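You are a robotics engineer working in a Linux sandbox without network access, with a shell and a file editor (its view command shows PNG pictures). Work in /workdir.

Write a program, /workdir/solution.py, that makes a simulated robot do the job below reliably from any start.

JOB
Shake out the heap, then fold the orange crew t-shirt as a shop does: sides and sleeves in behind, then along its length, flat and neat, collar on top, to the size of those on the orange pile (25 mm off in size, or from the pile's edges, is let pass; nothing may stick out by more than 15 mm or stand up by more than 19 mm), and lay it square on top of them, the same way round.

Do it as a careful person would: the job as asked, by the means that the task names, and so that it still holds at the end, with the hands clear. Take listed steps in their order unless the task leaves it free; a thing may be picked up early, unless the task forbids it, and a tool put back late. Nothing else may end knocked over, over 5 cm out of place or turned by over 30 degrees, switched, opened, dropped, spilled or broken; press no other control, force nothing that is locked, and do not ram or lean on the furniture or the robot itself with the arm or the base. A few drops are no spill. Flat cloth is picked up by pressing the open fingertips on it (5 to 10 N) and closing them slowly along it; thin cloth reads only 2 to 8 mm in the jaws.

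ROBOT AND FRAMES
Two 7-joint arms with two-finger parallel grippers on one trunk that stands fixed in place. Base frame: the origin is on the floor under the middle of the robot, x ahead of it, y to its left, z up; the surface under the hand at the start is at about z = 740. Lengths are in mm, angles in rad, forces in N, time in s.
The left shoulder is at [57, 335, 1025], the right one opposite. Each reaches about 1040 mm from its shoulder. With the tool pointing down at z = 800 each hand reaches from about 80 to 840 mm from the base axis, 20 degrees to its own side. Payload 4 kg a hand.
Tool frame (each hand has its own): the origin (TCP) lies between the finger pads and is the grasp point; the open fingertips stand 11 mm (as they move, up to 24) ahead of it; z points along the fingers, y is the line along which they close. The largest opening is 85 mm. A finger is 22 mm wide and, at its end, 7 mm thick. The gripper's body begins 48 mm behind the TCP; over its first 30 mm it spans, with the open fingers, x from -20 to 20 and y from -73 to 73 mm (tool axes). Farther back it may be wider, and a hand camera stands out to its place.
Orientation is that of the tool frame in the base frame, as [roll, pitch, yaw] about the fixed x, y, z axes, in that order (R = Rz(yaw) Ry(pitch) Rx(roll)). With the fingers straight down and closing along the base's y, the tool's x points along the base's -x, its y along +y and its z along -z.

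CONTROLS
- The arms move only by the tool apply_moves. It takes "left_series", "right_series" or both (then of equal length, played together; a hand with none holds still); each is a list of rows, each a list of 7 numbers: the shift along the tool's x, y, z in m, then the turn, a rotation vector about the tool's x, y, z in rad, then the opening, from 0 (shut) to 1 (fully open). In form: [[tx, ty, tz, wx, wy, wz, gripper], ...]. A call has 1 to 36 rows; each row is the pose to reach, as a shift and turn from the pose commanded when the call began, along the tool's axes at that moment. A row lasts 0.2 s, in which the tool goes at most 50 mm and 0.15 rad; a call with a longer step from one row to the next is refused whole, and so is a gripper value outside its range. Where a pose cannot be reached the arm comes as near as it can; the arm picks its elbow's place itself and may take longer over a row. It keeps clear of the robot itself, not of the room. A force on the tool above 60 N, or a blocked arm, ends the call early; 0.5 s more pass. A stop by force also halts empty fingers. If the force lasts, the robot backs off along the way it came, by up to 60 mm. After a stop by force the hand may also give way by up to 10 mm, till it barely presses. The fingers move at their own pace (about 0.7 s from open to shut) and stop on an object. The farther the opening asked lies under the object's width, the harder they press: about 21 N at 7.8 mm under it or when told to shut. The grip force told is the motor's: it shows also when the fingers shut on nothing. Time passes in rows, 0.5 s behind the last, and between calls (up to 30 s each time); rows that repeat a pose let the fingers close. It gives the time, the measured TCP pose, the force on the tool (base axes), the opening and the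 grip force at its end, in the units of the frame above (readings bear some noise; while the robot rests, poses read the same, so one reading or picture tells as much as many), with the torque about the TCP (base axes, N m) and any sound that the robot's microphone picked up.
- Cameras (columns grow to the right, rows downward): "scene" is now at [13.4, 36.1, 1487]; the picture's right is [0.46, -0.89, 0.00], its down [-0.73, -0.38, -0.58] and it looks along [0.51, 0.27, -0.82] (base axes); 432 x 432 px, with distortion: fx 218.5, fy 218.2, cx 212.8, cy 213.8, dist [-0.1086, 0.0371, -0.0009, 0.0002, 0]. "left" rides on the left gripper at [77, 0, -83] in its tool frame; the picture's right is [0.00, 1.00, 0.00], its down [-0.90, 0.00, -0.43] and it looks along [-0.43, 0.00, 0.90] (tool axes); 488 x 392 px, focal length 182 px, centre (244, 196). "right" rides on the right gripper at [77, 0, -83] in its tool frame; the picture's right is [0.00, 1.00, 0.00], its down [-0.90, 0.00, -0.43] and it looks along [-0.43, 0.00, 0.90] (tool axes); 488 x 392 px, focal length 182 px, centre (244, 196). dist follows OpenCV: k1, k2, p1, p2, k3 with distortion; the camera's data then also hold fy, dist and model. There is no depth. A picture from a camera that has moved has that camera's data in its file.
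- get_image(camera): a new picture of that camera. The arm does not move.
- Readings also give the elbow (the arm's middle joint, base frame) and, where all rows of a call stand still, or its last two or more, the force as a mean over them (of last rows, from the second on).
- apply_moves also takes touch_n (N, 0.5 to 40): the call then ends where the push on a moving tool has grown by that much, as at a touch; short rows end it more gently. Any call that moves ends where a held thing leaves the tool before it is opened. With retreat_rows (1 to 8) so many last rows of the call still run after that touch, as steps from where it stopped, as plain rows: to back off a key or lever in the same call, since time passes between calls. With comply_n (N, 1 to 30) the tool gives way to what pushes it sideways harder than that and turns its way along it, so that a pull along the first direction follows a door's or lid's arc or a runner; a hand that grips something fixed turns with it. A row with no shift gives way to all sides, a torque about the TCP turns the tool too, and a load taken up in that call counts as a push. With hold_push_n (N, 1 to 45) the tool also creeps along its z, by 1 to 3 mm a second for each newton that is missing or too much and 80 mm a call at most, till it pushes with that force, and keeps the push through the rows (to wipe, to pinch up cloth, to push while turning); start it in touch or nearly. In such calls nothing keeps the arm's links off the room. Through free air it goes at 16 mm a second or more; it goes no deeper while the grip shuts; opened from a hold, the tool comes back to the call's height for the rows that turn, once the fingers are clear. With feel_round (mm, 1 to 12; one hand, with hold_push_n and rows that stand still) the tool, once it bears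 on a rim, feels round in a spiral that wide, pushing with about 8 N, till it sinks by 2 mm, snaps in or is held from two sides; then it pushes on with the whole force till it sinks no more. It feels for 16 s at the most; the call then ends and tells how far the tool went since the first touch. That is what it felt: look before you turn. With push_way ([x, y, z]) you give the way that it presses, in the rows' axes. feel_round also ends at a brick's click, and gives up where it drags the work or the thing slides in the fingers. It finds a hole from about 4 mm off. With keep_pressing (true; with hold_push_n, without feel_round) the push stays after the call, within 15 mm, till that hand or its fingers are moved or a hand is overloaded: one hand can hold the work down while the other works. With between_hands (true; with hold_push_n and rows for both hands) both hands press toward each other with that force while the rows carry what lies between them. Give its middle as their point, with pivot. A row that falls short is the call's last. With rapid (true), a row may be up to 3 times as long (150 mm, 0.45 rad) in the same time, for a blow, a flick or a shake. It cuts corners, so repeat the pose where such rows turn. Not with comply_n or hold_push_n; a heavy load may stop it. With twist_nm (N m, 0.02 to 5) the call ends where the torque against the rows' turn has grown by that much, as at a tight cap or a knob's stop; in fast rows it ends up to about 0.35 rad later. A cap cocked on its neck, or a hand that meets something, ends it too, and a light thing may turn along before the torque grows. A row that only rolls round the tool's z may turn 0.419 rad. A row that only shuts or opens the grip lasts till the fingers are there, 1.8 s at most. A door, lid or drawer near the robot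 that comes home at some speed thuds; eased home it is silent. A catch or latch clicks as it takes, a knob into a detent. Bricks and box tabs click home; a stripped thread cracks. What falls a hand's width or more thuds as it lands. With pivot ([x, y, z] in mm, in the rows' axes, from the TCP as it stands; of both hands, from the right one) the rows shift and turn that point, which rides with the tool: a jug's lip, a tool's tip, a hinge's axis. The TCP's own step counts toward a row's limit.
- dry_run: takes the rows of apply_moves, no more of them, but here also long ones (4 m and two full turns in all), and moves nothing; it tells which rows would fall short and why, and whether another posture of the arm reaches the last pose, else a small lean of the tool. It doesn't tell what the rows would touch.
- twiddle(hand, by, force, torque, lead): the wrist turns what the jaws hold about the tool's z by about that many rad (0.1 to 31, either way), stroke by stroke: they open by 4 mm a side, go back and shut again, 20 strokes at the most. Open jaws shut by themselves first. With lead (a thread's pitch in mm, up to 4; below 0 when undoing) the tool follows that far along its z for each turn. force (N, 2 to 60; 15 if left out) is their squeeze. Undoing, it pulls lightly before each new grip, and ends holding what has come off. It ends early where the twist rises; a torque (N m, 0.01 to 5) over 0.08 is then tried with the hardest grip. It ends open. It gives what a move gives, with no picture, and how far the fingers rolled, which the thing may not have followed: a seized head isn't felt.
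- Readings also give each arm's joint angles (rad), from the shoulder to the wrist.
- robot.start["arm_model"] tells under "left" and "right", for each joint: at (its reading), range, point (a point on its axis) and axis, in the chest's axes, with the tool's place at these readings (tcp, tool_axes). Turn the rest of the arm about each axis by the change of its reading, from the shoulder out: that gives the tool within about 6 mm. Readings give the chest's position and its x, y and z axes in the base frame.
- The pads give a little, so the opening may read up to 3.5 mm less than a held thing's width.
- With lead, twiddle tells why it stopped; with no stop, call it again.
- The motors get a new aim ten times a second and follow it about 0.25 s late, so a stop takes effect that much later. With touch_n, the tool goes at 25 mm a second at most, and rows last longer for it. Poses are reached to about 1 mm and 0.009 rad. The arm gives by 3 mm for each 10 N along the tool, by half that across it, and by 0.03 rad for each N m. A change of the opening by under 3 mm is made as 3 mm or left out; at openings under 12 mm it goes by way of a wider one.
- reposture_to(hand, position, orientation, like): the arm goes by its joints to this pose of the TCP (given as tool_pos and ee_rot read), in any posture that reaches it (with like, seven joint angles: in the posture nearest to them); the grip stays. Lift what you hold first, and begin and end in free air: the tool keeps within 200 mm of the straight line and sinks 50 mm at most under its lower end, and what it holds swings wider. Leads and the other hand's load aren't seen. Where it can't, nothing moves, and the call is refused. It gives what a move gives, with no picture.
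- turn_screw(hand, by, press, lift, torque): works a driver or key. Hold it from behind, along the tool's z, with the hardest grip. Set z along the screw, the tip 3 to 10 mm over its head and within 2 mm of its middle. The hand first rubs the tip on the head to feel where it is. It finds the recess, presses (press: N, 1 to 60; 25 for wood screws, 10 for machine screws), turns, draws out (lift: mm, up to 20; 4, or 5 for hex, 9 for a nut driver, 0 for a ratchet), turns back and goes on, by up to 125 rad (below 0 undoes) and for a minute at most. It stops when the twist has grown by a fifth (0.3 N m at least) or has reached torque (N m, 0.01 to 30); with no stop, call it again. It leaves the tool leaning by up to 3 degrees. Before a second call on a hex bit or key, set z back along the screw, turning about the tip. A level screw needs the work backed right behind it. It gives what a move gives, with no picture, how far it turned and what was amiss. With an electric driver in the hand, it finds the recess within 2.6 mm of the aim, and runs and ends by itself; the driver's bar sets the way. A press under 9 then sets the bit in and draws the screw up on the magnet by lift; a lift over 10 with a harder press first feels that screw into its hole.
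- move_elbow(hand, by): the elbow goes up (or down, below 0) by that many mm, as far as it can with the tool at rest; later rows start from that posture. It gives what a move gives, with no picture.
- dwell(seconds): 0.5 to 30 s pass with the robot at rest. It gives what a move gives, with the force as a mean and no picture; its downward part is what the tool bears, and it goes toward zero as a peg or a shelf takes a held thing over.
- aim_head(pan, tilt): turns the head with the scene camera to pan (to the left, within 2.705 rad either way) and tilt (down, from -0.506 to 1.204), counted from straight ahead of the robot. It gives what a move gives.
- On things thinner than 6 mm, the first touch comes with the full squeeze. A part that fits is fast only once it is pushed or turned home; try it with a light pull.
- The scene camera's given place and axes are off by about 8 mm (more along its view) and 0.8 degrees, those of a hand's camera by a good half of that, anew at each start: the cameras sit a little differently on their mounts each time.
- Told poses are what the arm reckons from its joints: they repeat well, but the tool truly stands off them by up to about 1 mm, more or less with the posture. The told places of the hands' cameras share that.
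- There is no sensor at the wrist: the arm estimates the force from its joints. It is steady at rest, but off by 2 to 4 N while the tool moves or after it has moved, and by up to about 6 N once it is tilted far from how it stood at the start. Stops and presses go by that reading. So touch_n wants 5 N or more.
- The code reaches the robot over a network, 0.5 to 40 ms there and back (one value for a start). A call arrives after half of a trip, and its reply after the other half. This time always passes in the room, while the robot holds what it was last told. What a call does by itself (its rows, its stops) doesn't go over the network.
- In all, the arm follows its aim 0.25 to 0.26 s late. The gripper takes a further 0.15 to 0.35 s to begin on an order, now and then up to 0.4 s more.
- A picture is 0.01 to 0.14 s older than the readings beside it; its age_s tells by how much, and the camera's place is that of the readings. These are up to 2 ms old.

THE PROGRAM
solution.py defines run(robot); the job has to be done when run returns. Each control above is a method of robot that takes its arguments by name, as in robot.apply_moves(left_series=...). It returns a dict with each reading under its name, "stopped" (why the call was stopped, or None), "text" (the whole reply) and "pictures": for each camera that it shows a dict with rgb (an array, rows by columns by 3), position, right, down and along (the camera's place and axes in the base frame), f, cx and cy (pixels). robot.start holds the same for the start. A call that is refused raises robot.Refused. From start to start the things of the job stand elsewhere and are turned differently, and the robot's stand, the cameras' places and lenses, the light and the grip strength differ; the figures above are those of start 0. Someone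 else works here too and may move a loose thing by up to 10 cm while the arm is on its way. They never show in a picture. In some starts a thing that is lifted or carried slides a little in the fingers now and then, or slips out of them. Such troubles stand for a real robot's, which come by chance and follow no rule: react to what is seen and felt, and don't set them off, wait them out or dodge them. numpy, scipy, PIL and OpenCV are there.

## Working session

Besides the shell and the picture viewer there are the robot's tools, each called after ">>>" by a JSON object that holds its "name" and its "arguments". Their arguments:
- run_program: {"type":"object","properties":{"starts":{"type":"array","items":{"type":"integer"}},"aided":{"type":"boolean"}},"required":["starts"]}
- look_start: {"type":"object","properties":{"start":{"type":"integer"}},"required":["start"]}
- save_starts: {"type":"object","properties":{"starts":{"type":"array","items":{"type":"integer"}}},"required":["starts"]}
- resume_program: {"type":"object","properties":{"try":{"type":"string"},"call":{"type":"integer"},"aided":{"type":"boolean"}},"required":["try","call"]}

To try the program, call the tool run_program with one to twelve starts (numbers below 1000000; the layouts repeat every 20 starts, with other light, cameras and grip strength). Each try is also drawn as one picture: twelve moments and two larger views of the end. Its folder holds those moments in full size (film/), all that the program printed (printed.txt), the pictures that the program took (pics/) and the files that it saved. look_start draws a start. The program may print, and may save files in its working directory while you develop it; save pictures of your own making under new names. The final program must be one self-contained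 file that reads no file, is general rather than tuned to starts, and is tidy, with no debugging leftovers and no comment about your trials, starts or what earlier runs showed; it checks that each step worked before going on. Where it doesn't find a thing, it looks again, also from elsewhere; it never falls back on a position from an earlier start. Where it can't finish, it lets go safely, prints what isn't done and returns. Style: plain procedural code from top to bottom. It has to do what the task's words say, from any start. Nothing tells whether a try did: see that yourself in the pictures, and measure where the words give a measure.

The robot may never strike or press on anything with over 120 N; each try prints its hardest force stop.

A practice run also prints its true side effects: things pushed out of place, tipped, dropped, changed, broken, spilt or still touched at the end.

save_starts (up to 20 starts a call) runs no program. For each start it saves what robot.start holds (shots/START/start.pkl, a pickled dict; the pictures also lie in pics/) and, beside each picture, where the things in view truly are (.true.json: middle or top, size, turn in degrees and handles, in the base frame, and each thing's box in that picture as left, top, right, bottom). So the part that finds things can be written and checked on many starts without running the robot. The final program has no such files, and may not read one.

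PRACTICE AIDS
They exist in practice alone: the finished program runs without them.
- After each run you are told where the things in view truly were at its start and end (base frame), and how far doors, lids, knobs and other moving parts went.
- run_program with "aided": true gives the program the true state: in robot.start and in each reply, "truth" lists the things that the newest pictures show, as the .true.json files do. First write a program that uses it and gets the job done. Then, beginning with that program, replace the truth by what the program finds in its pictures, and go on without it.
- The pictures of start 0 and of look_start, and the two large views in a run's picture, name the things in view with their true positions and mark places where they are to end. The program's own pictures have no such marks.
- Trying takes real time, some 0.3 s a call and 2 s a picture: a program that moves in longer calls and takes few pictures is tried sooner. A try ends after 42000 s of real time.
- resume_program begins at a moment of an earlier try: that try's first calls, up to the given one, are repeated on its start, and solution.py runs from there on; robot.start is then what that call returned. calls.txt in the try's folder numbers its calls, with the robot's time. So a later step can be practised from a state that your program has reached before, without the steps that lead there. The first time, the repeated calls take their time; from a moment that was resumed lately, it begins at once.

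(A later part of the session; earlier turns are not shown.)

```bash
cd /workdir; wc -l src/*; cat src/a_head.py src/b_motion.py
```

```text
    126 src/a_head.py
    113 src/b_motion.py
    112 src/c_vision.py
    113 src/d_fit.py
    234 src/e_steps.py
    146 src/f_fold.py
     82 src/g_run.py
      0 src/old
     71 src/z_dev.py
    997 total
"""Shake out the heaped t-shirt, fold it as a shop does and lay it on the pile."""

import cv2
import numpy as np
from scipy.ndimage import gaussian_filter1d
from scipy.spatial import cKDTree
from scipy.spatial.transform import Rotation

HANDS = ("left", "right")
OTHER = {"left": "right", "right": "left"}
SIDE = {"left": 1.0, "right": -1.0}
SHOULDER = {"left": np.array([57.0, 335.0, 1025.0]), "right": np.array([57.0, -335.0, 1025.0])}
HAND_LENGTH = 310.0  # from the wrist to the tool's origin
CAMERA_ON_HAND = np.array([77.0, 0.0, -83.0])
JAWS = 85.0
TABLE = 740.0
TABLE_EDGE = 245.0
UP = np.array([0.0, 0.0, 1.0])

state = {}  # the robot, its last reply, each hand's commanded pose, and the pile


class Setback(Exception):
    """A step did not work, so that the shirt has to be looked at afresh."""


# ---------------------------------------------------------------- geometry

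def unit(vector):
    vector = np.asarray(vector, float)
    return vector / max(np.linalg.norm(vector), 1e-9)


def heading(angle):
    return np.array([np.cos(angle), np.sin(angle)])


def angle_of(vector):
    return float(np.arctan2(vector[1], vector[0]))


def wrapped(angle):
    return (angle + np.pi) % (2 * np.pi) - np.pi


def distance(a, b):
    return float(np.linalg.norm(np.subtract(a, b)))


def at_height(spot, z):
    return np.array([spot[0], spot[1], z], float)


def turned(points, angle):
    c, s = np.cos(angle), np.sin(angle)
    return np.asarray(points, float) @ np.array([[c, s], [-s, c]])


def placed(frame, points):
    """Table places of points given in a flat frame."""
    return turned(points, frame["angle"]) + frame["origin"]


def unplaced(frame, points):
    return turned(np.asarray(points, float) - frame["origin"], -frame["angle"])


def rotation(vector):
    return Rotation.from_rotvec(vector).as_matrix()


def turn_between(first, second):
    return Rotation.from_matrix(first.T @ second).as_rotvec()


def azimuth(hand, point):
    return angle_of(np.asarray(point[:2]) - SHOULDER[hand][:2])


def pointing(yaw, lean=0.0, toward=None):
    """Fingers down with the tool's x at yaw, then leant toward a bearing (by default the yaw)."""
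    toward = yaw if toward is None else toward
    upright = rotation(yaw * UP) @ np.diag([1.0, -1.0, -1.0])
    return rotation(lean * np.array([np.sin(toward), -np.cos(toward), 0.0])) @ upright


def wrist_span(hand, point, axes):
    return distance(point - HAND_LENGTH * axes[:, 2], SHOULDER[hand])


def reaching(hand, point, yaw, toward, least=0.0, most=1.55, span=630.0):
    """The orientation with the least lean that keeps the wrist within an easy span."""
    choices = [pointing(yaw, lean, toward) for lean in np.arange(least, most + 0.01, 0.03)]
    return min(choices, key=lambda axes: max(wrist_span(hand, point, axes), span))


def in_air(hand, point, yaw=None, least=0.0):
    """A pose in free air, leaning away from the shoulder as far as the reach asks."""
    point, away = np.asarray(point, float), azimuth(hand, point)
    return {"at": point, "axes": reaching(hand, point, away if yaw is None else yaw, away, least)}


def tips_ahead(width):
    """How far the fingertips stand ahead of the tool's origin at an opening."""
    return 11 + 55 * (np.sqrt(1 - (0.652 - (JAWS - width) / 114) ** 2) - 0.758)


def table_axes(hand, spot, yaw, least=0.0):
    """An orientation with both fingertips level that reaches the spot, its yaw near the one asked."""
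    away, point = azimuth(hand, spot), at_height(spot, TABLE + 20)
    off = wrapped(2 * (yaw - away)) / 2
    for share in np.linspace(1, 0, 11):
        axes = reaching(hand, point, away + share * off, None, least, 1.05, 660.0)
        if wrist_span(hand, point, axes) < 705:
            break
    return axes


def within_reach(hand, spots, reach=975.0):
    spots = np.asarray(spots)
    return (np.linalg.norm(spots - SHOULDER[hand][:2], axis=-1) < reach) & (spots[..., 0] > TABLE_EDGE + 5)


def tips_on(spot, z, axes, width=5.0):
    """The pose in which the lowest edge of the fingertips is at height z over the spot."""
    return {"at": at_height(spot, z + 11 * abs(axes[2, 0])) - tips_ahead(width) * axes[:, 2], "axes": axes}


# ---------------------------------------------------------------- motion

def measured(hand):
    reply = state["reply"]
    return {"at": np.array(reply[hand + "_tool_pos"], float),
            "axes": Rotation.from_euler("xyz", reply[hand + "_ee_rot"]).as_matrix()}


def lag(hand, pose):
    """How far the hand is from a pose, in mm; a radian counts as 150 mm."""
    now = measured(hand)
    return max(distance(now["at"], pose["at"]), 150 * np.linalg.norm(turn_between(now["axes"], pose["axes"])))


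def note(reply):
    """Keep a reply; a hand that is not where it was sent goes on from where it is."""
    state["reply"] = reply
    for hand in HANDS:
        if lag(hand, state[hand]) > 8:
            state[hand].update(measured(hand))


def waypoints(legs, speed):
    """Cut legs into rows. A leg names, for either hand, a new place, axes or opening."""
    hands = [hand for hand in HANDS if any(hand in leg for leg in legs)]
    rows = {hand: [dict(state[hand])] for hand in hands}
    for leg in legs:
        starts = {hand: rows[hand][-1] for hand in hands}
        ends = {hand: {**starts[hand], **leg.get(hand, {})} for hand in hands}
        turns = {hand: turn_between(starts[hand]["axes"], ends[hand]["axes"]) for hand in hands}
        way = max(distance(starts[hand]["at"], ends[hand]["at"]) for hand in hands)
        turn = max(np.linalg.norm(turns[hand]) for hand in hands)
        count = int(np.ceil(max(leg.get("rows", 1), way / (0.2 * leg.get("speed", speed)), turn / 0.3)))
        for hand in hands:
            start, end = starts[hand], ends[hand]
            rows[hand] += [{"at": start["at"] + share * (end["at"] - start["at"]),
                            "axes": start["axes"] @ rotation(share * turns[hand]),
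                            "open": start["open"] + share * (end["open"] - start["open"])}
                           for share in np.arange(1, count + 1) / count]
    return {hand: rows[hand][1:] for hand in hands}


def play(rows, **options):
    """Send one call's rows."""
    series = {}
    for hand, poses in rows.items():
        at, axes = state[hand]["at"], state[hand]["axes"]
        series[hand + "_series"] = [[*(axes.T @ (pose["at"] - at) / 1000).tolist(),
                                     *turn_between(axes, pose["axes"]).tolist(),
                                     float(np.clip(pose["open"] / JAWS, 0, 1))] for pose in poses]
    try:
        reply = state["robot"].apply_moves(**series, **options)
    except state["robot"].Refused as refusal:
        raise Setback("a move was refused: %s" % refusal)
    for hand, poses in rows.items():
        state[hand] = dict(poses[-1])
    note(reply)
    trace(rows, reply)  # DEV
    if reply["stopped"] or not options.get("rapid"):
        for hand in rows:
            state[hand].update(measured(hand))
    if reply["stopped"] and "touch_n" not in options:
        raise Setback("a move was stopped: %s" % reply["stopped"])


def move(*legs, speed=450.0):
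    """Run legs without a halt, and make sure that the hands arrive."""
    rows = waypoints(legs, speed)
    goals = {hand: poses[-1] for hand, poses in rows.items()}
    for first in range(0, len(next(iter(rows.values()))), 36):
        play({hand: poses[first:first + 36] for hand, poses in rows.items()}, rapid=True)
    if max(lag(hand, goals[hand]) for hand in goals) > 10:
        play({hand: poses[:36] for hand, poses in waypoints([goals, {}], 250.0).items()}, rapid=True)
    if max(lag(hand, goals[hand]) for hand in goals) > 40:
        raise Setback("a hand could not get to its place")


def repose(hand, pose):
    """Take the arm to a pose by its joints, with the elbow up and the wrist untwisted."""
    easy = [-SIDE[hand] * azimuth(hand, pose["at"]), 0.3, 0.0, 1.3, 0.0, 1.1, 0.0]
    try:
        note(state["robot"].reposture_to(hand=hand, position=pose["at"].tolist(), like=easy,
                                         orientation=Rotation.from_matrix(pose["axes"]).as_euler("xyz").tolist()))
    except state["robot"].Refused as refusal:  # DEV
        log("REFUSED", refusal)  # DEV
    except state["robot"].Refused:
        pass
    state[hand].update(measured(hand))
    log("repose", hand, state["reply"][hand + "_joint angles"], state[hand]["at"])  # DEV


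def untwist(hand):
    """Bring back an arm that has wound itself toward the end of a joint's range."""
    joints = state["reply"][hand + "_joint angles"]
    if abs(joints[2]) > 1.3 or abs(joints[4]) > 1.7:
        repose(hand, state[hand])


def shifted(hands, shift):
    return {hand: {"at": state[hand]["at"] + shift} for hand in hands}


def holds(hand):
    return state[hand]["open"] == 0 and state["reply"][hand + "_gripper_width"] > 1.0


def carry(hands, *legs, speed=450.0):
    """Move, and make sure that these hands still hold the cloth."""
    move(*legs, speed=speed)
    if not all(holds(hand) for hand in hands):
        raise Setback("the cloth slipped from the fingers")wc: src/old: Is a directory
```

```bash
cd /workdir; cat src/c_vision.py src/d_fit.py
```

```text
# ---------------------------------------------------------------- pictures

CELL = 3.0
GRID = np.stack(np.meshgrid(np.arange(150, 1050, CELL), np.arange(-620, 840, CELL), indexing="ij"), -1)
ORANGE = 0.19


def snap(camera):
    """A picture, with how orange each pixel is and which pixels the hand's open fingers leave free."""
    reply = state["robot"].get_image(camera=camera)
    trace_truth(camera, reply)  # DEV
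    return prepared(reply["pictures"][camera], camera)


def prepared(picture, camera):
    colour = cv2.GaussianBlur(picture["rgb"].astype(np.float32), (0, 0), 0.6)
    rows, columns = np.indices(colour.shape[:2])
    below, aside = rows - picture["cy"], np.abs(columns - picture["cx"])
    free = (below < 22 + 0.4 * np.maximum(aside - 115, 0)) | ((aside < 48) & (below < 105)) | (camera == "scene")
    return {**picture, "free": free.astype(np.float32),
            "orange": (colour[..., 0] - colour[..., 2]) / (colour.sum(-1) + 20)}


def pixels(picture, points):
    """Columns and rows at which points appear; off the picture for those that do not."""
    ray = np.asarray(points, float) - picture["position"]
    depth = np.maximum(ray @ picture["along"], 1.0)
    x, y = ray @ picture["right"] / depth, ray @ picture["down"] / depth
    r2 = x * x + y * y
    k1, k2, p1, p2, k3 = picture["dist"] if picture.get("dist") is not None else np.zeros(5)
    gain = 1 + k1 * r2 + k2 * r2 ** 2 + k3 * r2 ** 3
    column = picture["cx"] + picture["f"] * (x * gain + 2 * p1 * x * y + p2 * (r2 + 2 * x * x))
    row = picture["cy"] + picture.get("fy", picture["f"]) * (y * gain + p1 * (r2 + 2 * y * y) + 2 * p2 * x * y)
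    return [np.where((depth < 20) | (r2 > 3.5), -9, value).astype(np.float32) for value in (column, row)]


def orange_at(pictures, points):
    """How orange a grid of points looks in the first picture that shows each; zero where none does."""
    orange = np.zeros(points.shape[:2], np.float32)
    for picture in reversed(pictures):
        place = pixels(picture, points)
        shown = cv2.remap(picture["free"], *place, cv2.INTER_LINEAR) > 0.99
        orange = np.where(shown, cv2.remap(picture["orange"], *place, cv2.INTER_LINEAR), orange)
    return orange


def patches(orange, places, smallest):
    """The orange patches of a grid: outline, area, middle and the places of the lettering on each."""
    cell = distance(places[0, 0], places[0, 1])
    level = max(ORANGE, 0.5 * np.median(orange[orange > ORANGE])) if np.any(orange > ORANGE) else ORANGE
    mask = cv2.morphologyEx((orange > level).astype(np.uint8), cv2.MORPH_OPEN, np.ones((3, 3), np.uint8))
    found = []
    for contour in cv2.findContours(mask, cv2.RETR_EXTERNAL, cv2.CHAIN_APPROX_NONE)[0]:
        filled = cv2.fillPoly(np.zeros_like(mask), [contour], 1)
        if filled.sum() * cell ** 2 > smallest:
            inner = cv2.erode(filled, np.ones((9, 9), np.uint8)) > 0
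            pale = inner & (orange < 0.8 * np.median(orange[filled > 0]))
            found.append({"outline": places[contour[:, 0, 1], contour[:, 0, 0]], "area": filled.sum() * cell ** 2,
                          "middle": places[filled > 0].mean(0), "lettering": places[pale]})
    return found


def level_grid(z):
    return np.concatenate([GRID, np.full(GRID.shape[:2] + (1,), z)], -1)


def shirt_in(pictures, z=TABLE + 4):
    """The shirt as it lies on the table, told apart from the pile."""
    orange = orange_at(pictures, level_grid(z))
    orange[np.all(np.abs(unplaced(state["pile"], GRID)) < state["pile"]["size"] / 2 + [25, 20], -1)] = 0
    found = [patch for patch in patches(orange, GRID, 4000) if patch["outline"][:, 1].max() > state["pile"]["origin"][1] + 100]
    if not found:
        raise Setback("the shirt is not to be seen on the table")
    return max(found, key=lambda patch: patch["area"])


def hanging_in(picture, below, across):
    """The cloth that hangs in the upright plane through a point, as (offset along across, height)."""
    places = np.stack(np.meshgrid(np.arange(-520, 520, 4.0), np.arange(TABLE - 120, below[2] + 40, 4.0), indexing="ij"), -1)
    points = at_height(below, 0) + places[..., :1] * at_height(across, 0) + places[..., 1:] * UP
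    orange = orange_at([picture], points)
    ray = points - picture["position"]
    for z in (TABLE, state["pile"]["top"]):
        behind = picture["position"][:2] + ray[..., :2] * (z - picture["position"][2]) / np.minimum(ray[..., 2:], -1)
        orange[np.all(np.abs(unplaced(state["pile"], behind)) < state["pile"]["size"] / 2 + 25, -1)] = 0
    found = [patch for patch in patches(orange, places, 9000) if patch["outline"][:, 1].max() > below[2] - 300]
    if not found:
        raise Setback("no cloth hangs from the hands")
    return max(found, key=lambda patch: patch["area"])


def rectangle_of(outline):
    """The frame of an oblong patch: its middle, the bearing of its long side and its size."""
    corners = cv2.boxPoints(cv2.minAreaRect(outline.astype(np.float32))).astype(float)
    long_side = max(corners[1] - corners[0], corners[2] - corners[1], key=np.linalg.norm)
    frame = {"origin": corners.mean(0), "angle": wrapped(2 * angle_of(long_side)) / 2}
    for _ in range(3):
        local = unplaced(frame, outline)
        half = np.ptp(local, axis=0) / 2
        sides = [np.polyfit(*local[(np.abs(local[:, 0]) < 0.7 * half[0]) & (s * local[:, 1] > 0)].T, 1) for s in (-1, 1)]
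        frame = {"origin": placed(frame, [(local[:, 0].min() + local[:, 0].max()) / 2, (sides[0][1] + sides[1][1]) / 2]),
                 "angle": frame["angle"] + (sides[0][0] + sides[1][0]) / 2}
    return {**frame, "size": np.array([2 * half[0], sides[1][1] - sides[0][1]])}


def tip_of(outline, direction, inset):
    """A place to pinch, just inside the outline's farthest point in a direction."""
    tip = outline[np.argmax(outline @ direction)]
    near = outline[np.linalg.norm(outline - tip, axis=1) < 50]
    return tip - inset * unit(unit(tip - near.mean(0)) + 0.5 * np.asarray(direction))


# ---------------------------------------------------------------- the shirt's pattern

# Half the outline of the shirt lying flat, as (across from the middle, up from the hem).
HALF_PATTERN = np.array([(0, 656), (25, 657), (50, 662), (75, 673), (140, 641), (210, 616), (371, 515),
                         (298, 391), (250, 398), (243, 0), (0, 0)], float)
PATTERN = np.vstack([HALF_PATTERN[::-1], HALF_PATTERN[1:-1] * [-1, 1]])
HALF_WIDTH, LENGTH, LETTERING = 243.0, 673.0, 457.0


def resample(polygon, step, smooth=7.0):
    """Evenly spaced points round a closed polygon, and their outward normals."""
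    closed = np.vstack([polygon, polygon[:1]]).astype(float)
    along = np.r_[0, np.cumsum(np.linalg.norm(np.diff(closed, axis=0), axis=1))]
    marks = np.linspace(0, along[-1], max(int(along[-1] / step), 8), endpoint=False)
    points = np.stack([np.interp(marks, along, closed[:, k]) for k in (0, 1)], 1)
    tangent = gaussian_filter1d(points, smooth / step, axis=0, order=1, mode="wrap")
    normals = np.sign(cv2.contourArea(points.astype(np.float32), True)) * tangent[:, ::-1] * [1, -1]
    return points, normals / (np.linalg.norm(normals, axis=1, keepdims=True) + 1e-9)


EDGE, EDGE_NORMALS = resample(PATTERN, 10)
EDGE_WEIGHT = np.where(EDGE[:, 1] < 380, 0.55, np.where(np.abs(EDGE[:, 0]) < 90, 2.0, 1.2))


def settle(fit, rim, normals, tree):
    """Slide and turn the pattern onto a rim, noting how well each point of its edge is met."""
    for width in (24, 18, 14, 12, 10, 10, 10):
        points = placed(fit, EDGE)
        far, i = tree.query(np.hstack([points, 22 * turned(EDGE_NORMALS, fit["angle"])]))
        fit["met"] = np.exp(-0.5 * (far / width) ** 2)
        weight = fit["met"] + 1e-6
        middle = weight @ points / weight.sum()
        arm = points - middle
        rows = np.c_[normals[i], (arm[:, 0] * normals[i, 1] - arm[:, 1] * normals[i, 0]) / 200]
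        gap = ((rim[i] - points) * normals[i]).sum(1)
        step = np.linalg.solve(rows.T @ (rows * weight[:, None]) + 0.3 * np.eye(3), rows.T @ (gap * weight))
        fit["origin"] = turned(fit["origin"] - middle, step[2] / 200) + middle + step[:2]
        fit["angle"] += step[2] / 200
    return fit


def depth_in(polygon, points):
    """How far each point lies inside the polygon; below zero outside."""
    polygon = np.asarray(polygon, np.float32)
    return np.array([cv2.pointPolygonTest(polygon, (float(x), float(y)), True) for x, y in points])


def filling(outline, step):
    low = outline.min(0)
    mask = np.zeros(((outline.max(0) - low) / step).astype(int) + 2, np.uint8)
    cv2.fillPoly(mask, [np.round((outline - low) / step).astype(np.int32)[:, ::-1]], 1)
    return np.argwhere(mask) * step + low


def best_spot(shirt, frame, hand, direction, margin, reach=1005.0):
    """The place that the hand reaches, a margin inside the outline, that lies farthest in a direction of the frame."""
    places = filling(shirt["outline"], CELL)
    places = places[(cKDTree(shirt["outline"]).query(places)[0] > margin) & within_reach(hand, places, reach)]
    if not len(places):
        raise Setback("the shirt is out of reach")
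    local = unplaced(frame, places)
    return local[np.argmax(local @ direction)]


def fit_pattern(shirt):
    """The pose of the pattern that explains most of the outline of a partly open shirt."""
    rim, normals = resample(shirt["outline"], 4)
    tree = cKDTree(np.hstack([rim, 22 * normals]))
    guesses = []
    for angle in np.arange(0, 2 * np.pi, 0.07):
        i, j = np.nonzero(turned(EDGE_NORMALS, angle) @ normals[::2].T > 0.94)
        cells = np.round((rim[::2][j] - turned(EDGE - [0, LETTERING], angle)[i]) / 12).astype(int)
        low = cells.min(0)
        votes = np.zeros(cells.max(0) - low + 1, np.float32)
        np.add.at(votes, tuple((cells - low).T), EDGE_WEIGHT[i])
        votes = cv2.GaussianBlur(votes, (0, 0), 0.9)
        best = np.unravel_index(votes.argmax(), votes.shape)
        guesses.append((votes.max(), angle, (best + low) * 12.0 - turned([0, LETTERING], angle)))
    inner = filling(shirt["outline"], 15)
    fits = []
    for _, angle, origin in sorted(guesses, key=lambda guess: -guess[0])[:36]:
        fit = settle({"angle": angle, "origin": origin}, rim, normals, tree)
        spill = np.mean(depth_in(PATTERN, unplaced(fit, inner)) < -15)
        in_band = np.all(np.abs(unplaced(fit, shirt["lettering"]) - [0, LETTERING]) < [110, 40], axis=1)
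        fit["ink"] = in_band.sum() * CELL ** 2
        fit["score"] = 10 * fit["met"] @ EDGE_WEIGHT - 2500 * spill + min(fit["ink"] / 8, 150)
        fits.append(fit)
    return max(fits, key=lambda fit: fit["score"])


def share_met(fit, across, up):
    """How well the shirt follows the pattern's edge within a range across and a range up."""
    part = (EDGE[:, 0] >= min(across)) & (EDGE[:, 0] <= max(across)) & (EDGE[:, 1] >= up[0]) & (EDGE[:, 1] <= up[1])
    return float(fit["met"][part].mean())


def edge_line(local, side, up):
    """Slope and offset of the outline's left (side 1) or right (-1) edge within a range up."""
    levels = np.linspace(*up, 12)
    bands = [side * local[np.abs(local[:, 1] - level) < 8, 0] for level in levels]
    if not all(len(band) for band in bands):
        raise Setback("the shirt has lost its shape")
    return np.polyfit(levels, [side * band.max() for band in bands], 1)


def edge_at(local, across, sense):
    """How far up (sense 1) or down (-1) the outline reaches at a place across."""
    near = local[np.abs(local[:, 0] - across) < 12, 1]
    if not len(near):
        raise Setback("the shirt has lost its shape")
    return sense * np.max(sense * near)
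```

```bash
cd /workdir; cat src/e_steps.py
```

```text
# ---------------------------------------------------------------- handling cloth

LAYER = 2.0
PARKED = {"left": (480, 660, 1150), "right": (420, -340, 1200)}


def camera_over(hand, spot, z, yaw=None, lean=0.42):
    """The pose, with open jaws, that puts the hand's camera at a height over a spot."""
    axes = pointing(azimuth(hand, spot) if yaw is None else yaw, lean)
    return {"at": at_height(spot, z) - axes @ CAMERA_ON_HAND, "axes": axes, "open": JAWS}


def look():
    """Take the empty hands up, and find the shirt with their cameras."""
    poses = {"left": camera_over("left", (400, 380), 1400, 0.0, 0.36), "right": camera_over("right", (400, 60), 1300, 0.7)}
    poses = {hand: poses[hand] for hand in HANDS if not holds(hand)}
    move(poses, {}, speed=650.0)
    shirt = shirt_in([snap(hand) for hand in poses])
    for hand in poses:
        untwist(hand)
    return shirt


def pressing(hand, spot, level, axes, width, force):
    """The pose in which fingertips that have just been set down at a level press with about a force."""
    excess = state["reply"][hand + "_wrist_force"][2] - force
    return tips_on(spot, max(level + np.clip(excess / 3.3, -3.0, 10.0), TABLE + 1.0) - 1.0, axes, width)


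def press_and_shut(spots, axes, width, layers, force):
    """Set the open fingertips on the cloth, close them along it and lift a little."""
    level = TABLE + LAYER * layers - 2.5
    above = {hand: {**tips_on(spots[hand], level + 70, axes[hand], width), "open": width} for hand in spots}
    above.update({hand: in_air(hand, PARKED[hand]) for hand in HANDS if hand not in spots and not holds(hand)})
    move(above, {}, {**{hand: tips_on(spots[hand], level, axes[hand], width) for hand in spots}, "speed": 200.0}, speed=650.0)
    down = {hand: {**pressing(hand, spots[hand], level, axes[hand], width / 2, force), "open": 0.6 * width} for hand in spots}
    lifted = {hand: {"at": down[hand]["at"] + 25 * UP} for hand in spots}
    move(down, {hand: {"open": 0.0} for hand in spots}, *[{}] * VARIANT["wait"], lifted)


def pinch(spots, yaws, inward, width=46.0, layers=2, force=8.0, lean=0.0, tilt=0.0, turn=0.0):
    """Pinch the cloth at a spot for each hand; a hand that misses tries again farther in.

    With a tilt, the outer finger stands lower than the inner one.
    """
    axes = {hand: table_axes(hand, spots[hand], yaws[hand], lean) @ rotation(turn * UP) for hand in spots}
    for hand in spots:
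        closing = axes[hand][:, 1] * np.sign(axes[hand][:2, 1] @ (inward - spots[hand]))
        axes[hand] = rotation(tilt * np.cross(closing, UP)) @ axes[hand]
    for deeper in (0, 16):
        empty = {hand: spots[hand] + deeper * unit(inward - spots[hand]) for hand in spots if not holds(hand)}
        if empty:
            log("pinch", empty, width + deeper)  # DEV
            press_and_shut(empty, axes, min(width + deeper, JAWS), layers, force)
    if not all(holds(hand) for hand in spots):
        let_go(list(spots))
        raise Setback("the fingers closed on nothing")


def let_go(hands, away=(0.0, 0.0), width=40.0):
    """Open the jaws where they are, and take them up clear of the cloth."""
    move({hand: {"open": width} for hand in hands}, shifted(hands, at_height(away, 4)), shifted(hands, at_height(away, 100)), speed=300.0)


def spread_out(hands, level, width=52.0):
    """Let go by opening the fingertips while they press, which draws the pinched cloth flat again."""
    spots = {hand: fingertips(hand)[:2] for hand in hands}
    move({hand: tips_on(spots[hand], level, state[hand]["axes"]) for hand in hands}, speed=150.0)
    down = {hand: pressing(hand, spots[hand], level, state[hand]["axes"], width / 2, 6.0) for hand in hands}
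    move(down, {hand: {"open": width} for hand in hands}, {hand: {"at": down[hand]["at"] + 100 * UP} for hand in hands}, speed=300.0)


def shake(hands, times):
    carry(hands, *[shifted(hands, -110 * UP), shifted(hands, 0 * UP)] * times, {"rows": 2}, speed=600.0)


def abreast(middle, z, span, bearing):
    """Both hands in the air, span apart, across a bearing."""
    poses = {hand: in_air(hand, at_height(middle + SIDE[hand] * span / 2 * heading(bearing + np.pi / 2), z + 20), bearing + state["yaws"][hand])
             for hand in HANDS}
    return {hand: {**pose, "at": pose["at"] - 20 * UP - tips_ahead(5) * pose["axes"][:, 2]} for hand, pose in poses.items()}


def fingertips(hand):
    return state[hand]["at"] + tips_ahead(5) * state[hand]["axes"][:, 2]


def hands_apart():
    return distance(fingertips("left"), fingertips("right"))


# ---------------------------------------------------------------- shaking out

HANGING_HEIGHT = 1545.0
# For each hand: where it lets the shirt hang, the way it then draws it, and where the other hand waits.
DRAWING = {"left": ((590, 100), 1.6, (480, -260)), "right": ((450, 255), -0.42, (520, 640))}


def take_lowest_point(hand):
    """Hang and shake the shirt from one hand, trail it onto the table, and pinch its end with the other.

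    Gives the length of cloth between the hands.
    """
    other = OTHER[hand]
    spot, bearing, aside = DRAWING[hand]
    spot, way = np.array(spot, float), heading(bearing)
    legs = [shifted([hand], 80 * UP), {hand: in_air(hand, at_height(spot, 1150)), other: in_air(other, at_height(aside, 1080))}]
    if holds(other):
        legs += [{other: {"open": JAWS}}]
    carry([hand], *legs, {hand: in_air(hand, at_height(spot, HANGING_HEIGHT))}, speed=600.0)
    for arm in HANDS:
        untwist(arm)
    shake([hand], 2)
    picture = snap("scene")
    across = heading(angle_of(spot - picture["position"][:2]) + np.pi / 2)
    length = np.clip(HANGING_HEIGHT - hanging_in(picture, state[hand]["at"], across)["outline"][:, 1].min(), 380, 740)
    log("hang", hand, length)  # DEV
    for again in (False, True):
        trail = [{hand: in_air(hand, at_height(spot + gone * way, TABLE + length - sunk))} for gone, sunk in ((50, 5), (200, 80), (420, 175))]
        trail[-1][other] = camera_over(other, spot + 185 * way - 110 * heading(azimuth(other, spot)), 1140)
        back = [{other: in_air(other, at_height(aside, 1080))}, {hand: in_air(hand, at_height(spot, TABLE + length + 150)), "rows": 7}]
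        carry([hand], *back * again, *trail, {}, speed=400.0)
        tip = tip_of(shirt_in([snap(other)])["outline"], -way, 18)
        trailing = distance(tip, fingertips(hand)[:2])
        length = fingertips(hand)[2] - TABLE + 0.65 * trailing
        log("trail", trailing, length)  # DEV
        if trailing > 130:
            break
        length -= 70
    if not within_reach(other, tip) or trailing < 100:
        raise Setback("the end of the shirt is out of reach")
    how = VARIANT["tip"] if other == "left" else "A"
    state["yaws"][other] = np.pi / 2 if how == "B" else 0.0
    if how == "C":
        pinch({other: tip + 6 * way}, {other: bearing + np.pi / 2}, tip + 100 * way, width=50.0)
    elif how == "B":
        move({other: {"axes": pointing(1.2)}}, speed=650.0)
        pinch({other: tip}, {other: bearing - 0.25}, tip + 100 * way, width=50.0, turn=np.pi)
    else:
        pinch({other: tip}, {other: bearing}, tip + 100 * way, width=50.0)
    return length


def raise_between(slack, taut):
    """Lift the shirt between both hands, stretch it from a slack span till it pulls, and shake it.

    Gives the span, and how far the shirt hangs down.
    """
    middle, z = np.array([540.0, 340.0]), 1430.0
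    carry(HANDS, shifted(HANDS, 70 * UP), abreast(middle, 1130, min(slack, hands_apart() + 100), 0.0),
          abreast(middle, z, slack, 0.0), {}, speed=550.0)
    play(waypoints([abreast(middle, z, taut, 0.0)], 50.0), touch_n=6.0)
    span = hands_apart() - 14 * bool(state["reply"]["stopped"])
    log("span", slack, taut, span)  # DEV
    wide, low = abreast(middle, z, span, 0.0), abreast(middle, z - 110, span, 0.0)
    carry(HANDS, wide, low, wide, low, wide, {"rows": 2}, speed=600.0)
    return span, z - hanging_in(snap("scene"), at_height(middle, z), np.array([0.0, 1.0]))["outline"][:, 1].min()


def lay_down(span, depth):
    """Lower the hanging shirt till it touches and draw it out flat, turning so that its collar comes near.

    The left hand lets go; the right one holds on, just above the pile's height.
    """
    anchor, reach = np.array([370.0, 590.0]), min(depth, 430)
    course = [(-50, depth + 35, -0.15), (-35, depth - 10, -0.18), (55, depth - 40, -0.35),
              (0.5 * reach, 0.55 * depth, -0.58), (reach - 110, 125, -0.6), (reach, 62, -0.6)]
    legs = [abreast(anchor + gone * heading(bearing) - 138 * heading(bearing + np.pi / 2), TABLE + height, span, bearing)
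            for gone, height, bearing in course]
    corner = legs[-1]["left"]["at"][:2] + tips_ahead(5) * legs[-1]["left"]["axes"][:2, 2]
    legs[-1]["left"] = tips_on(corner, TABLE + 25, table_axes("left", corner, state["yaws"]["left"] - 0.6))
    carry(HANDS, {**legs[0], "rows": 7}, {"rows": 2})
    peek("lay")  # DEV
    carry(HANDS, *legs[1:-1], {**legs[-1], "speed": 250.0}, speed=350.0)
    spread_out(["left"], TABLE + 5)


def lay_from_far_ends(hand):
    """From a hold at any point, find far ends of the shirt by hanging it, and lay it out between two of them."""
    for _ in range(3):
        length = take_lowest_point(hand)
        hand = OTHER[hand]
        if length > 610:
            break
    span, depth = raise_between(min(length - 60, 650), min(length + 110, 720))
    log("depth", depth)  # DEV
    lay_down(span, np.clip(depth, 300, 620))


def take_with(hand, spot, inward):
    other = OTHER[hand]
    move({other: in_air(other, PARKED[other]), hand: in_air(hand, at_height(spot, 1000))}, speed=650.0)
    pinch({hand: spot}, {hand: angle_of(spot - inward)}, inward, width=50.0, layers=3)
    state["yaws"][hand] = 0.0


def take_anywhere(shirt, bearing=None):
    """Pinch the outline where it lies toward a bearing, or else where it sticks out farthest."""
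    rim = np.array([point for point in shirt["outline"] if any(within_reach(hand, point) for hand in HANDS)])
    if not len(rim):
        raise Setback("the shirt is out of reach")
    rays = rim - shirt["middle"]
    lengths = np.linalg.norm(rays, axis=1)
    best = np.argmax(lengths if bearing is None else rays @ heading(bearing) / lengths)
    spot = tip_of(rim[np.linalg.norm(rim - rim[best], axis=1) < 60], unit(rays[best]), 20)
    take_with("right" if distance(spot, SHOULDER["right"][:2]) < 880 else "left", spot, shirt["middle"])


def lies_on_diagonal(shirt, fit):
    """Whether the shirt lies flat and face down, but for one corner of the hem that is folded over its back."""
    if fit["score"] < 850 or fit["ink"] > 300 or abs(wrapped(fit["angle"] - np.pi / 2 - 0.12)) > 0.3 or not holds("right"):
        return False
    crease = edge_line(unplaced(fit, shirt["outline"]), -1, (120, 380))
    log("crease", crease, np.polyval(crease, 247), unplaced(fit, fingertips("right")[:2]))  # DEV
    return abs(np.polyval(crease, 247)) < 45 and abs(crease[0] + 1.04) < 0.25


def shake_out():
    """Open the shirt out until it lies on its diagonal; gives the pattern's place."""
    while True:
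        held = [hand for hand in HANDS if holds(hand)]
        if held:
            lay_from_far_ends(held[0])
        shirt = look()
        fit = fit_pattern(shirt)
        log_fit(fit, shirt)  # DEV
        if lies_on_diagonal(shirt, fit) or held and MOCK:
            return fit
        check_time()
        if not holds("right"):
            state["tries"] += 1
            take_anywhere(shirt, None if shirt["area"] < 100000 else np.pi + 0.9 * (-1) ** state["tries"])
```

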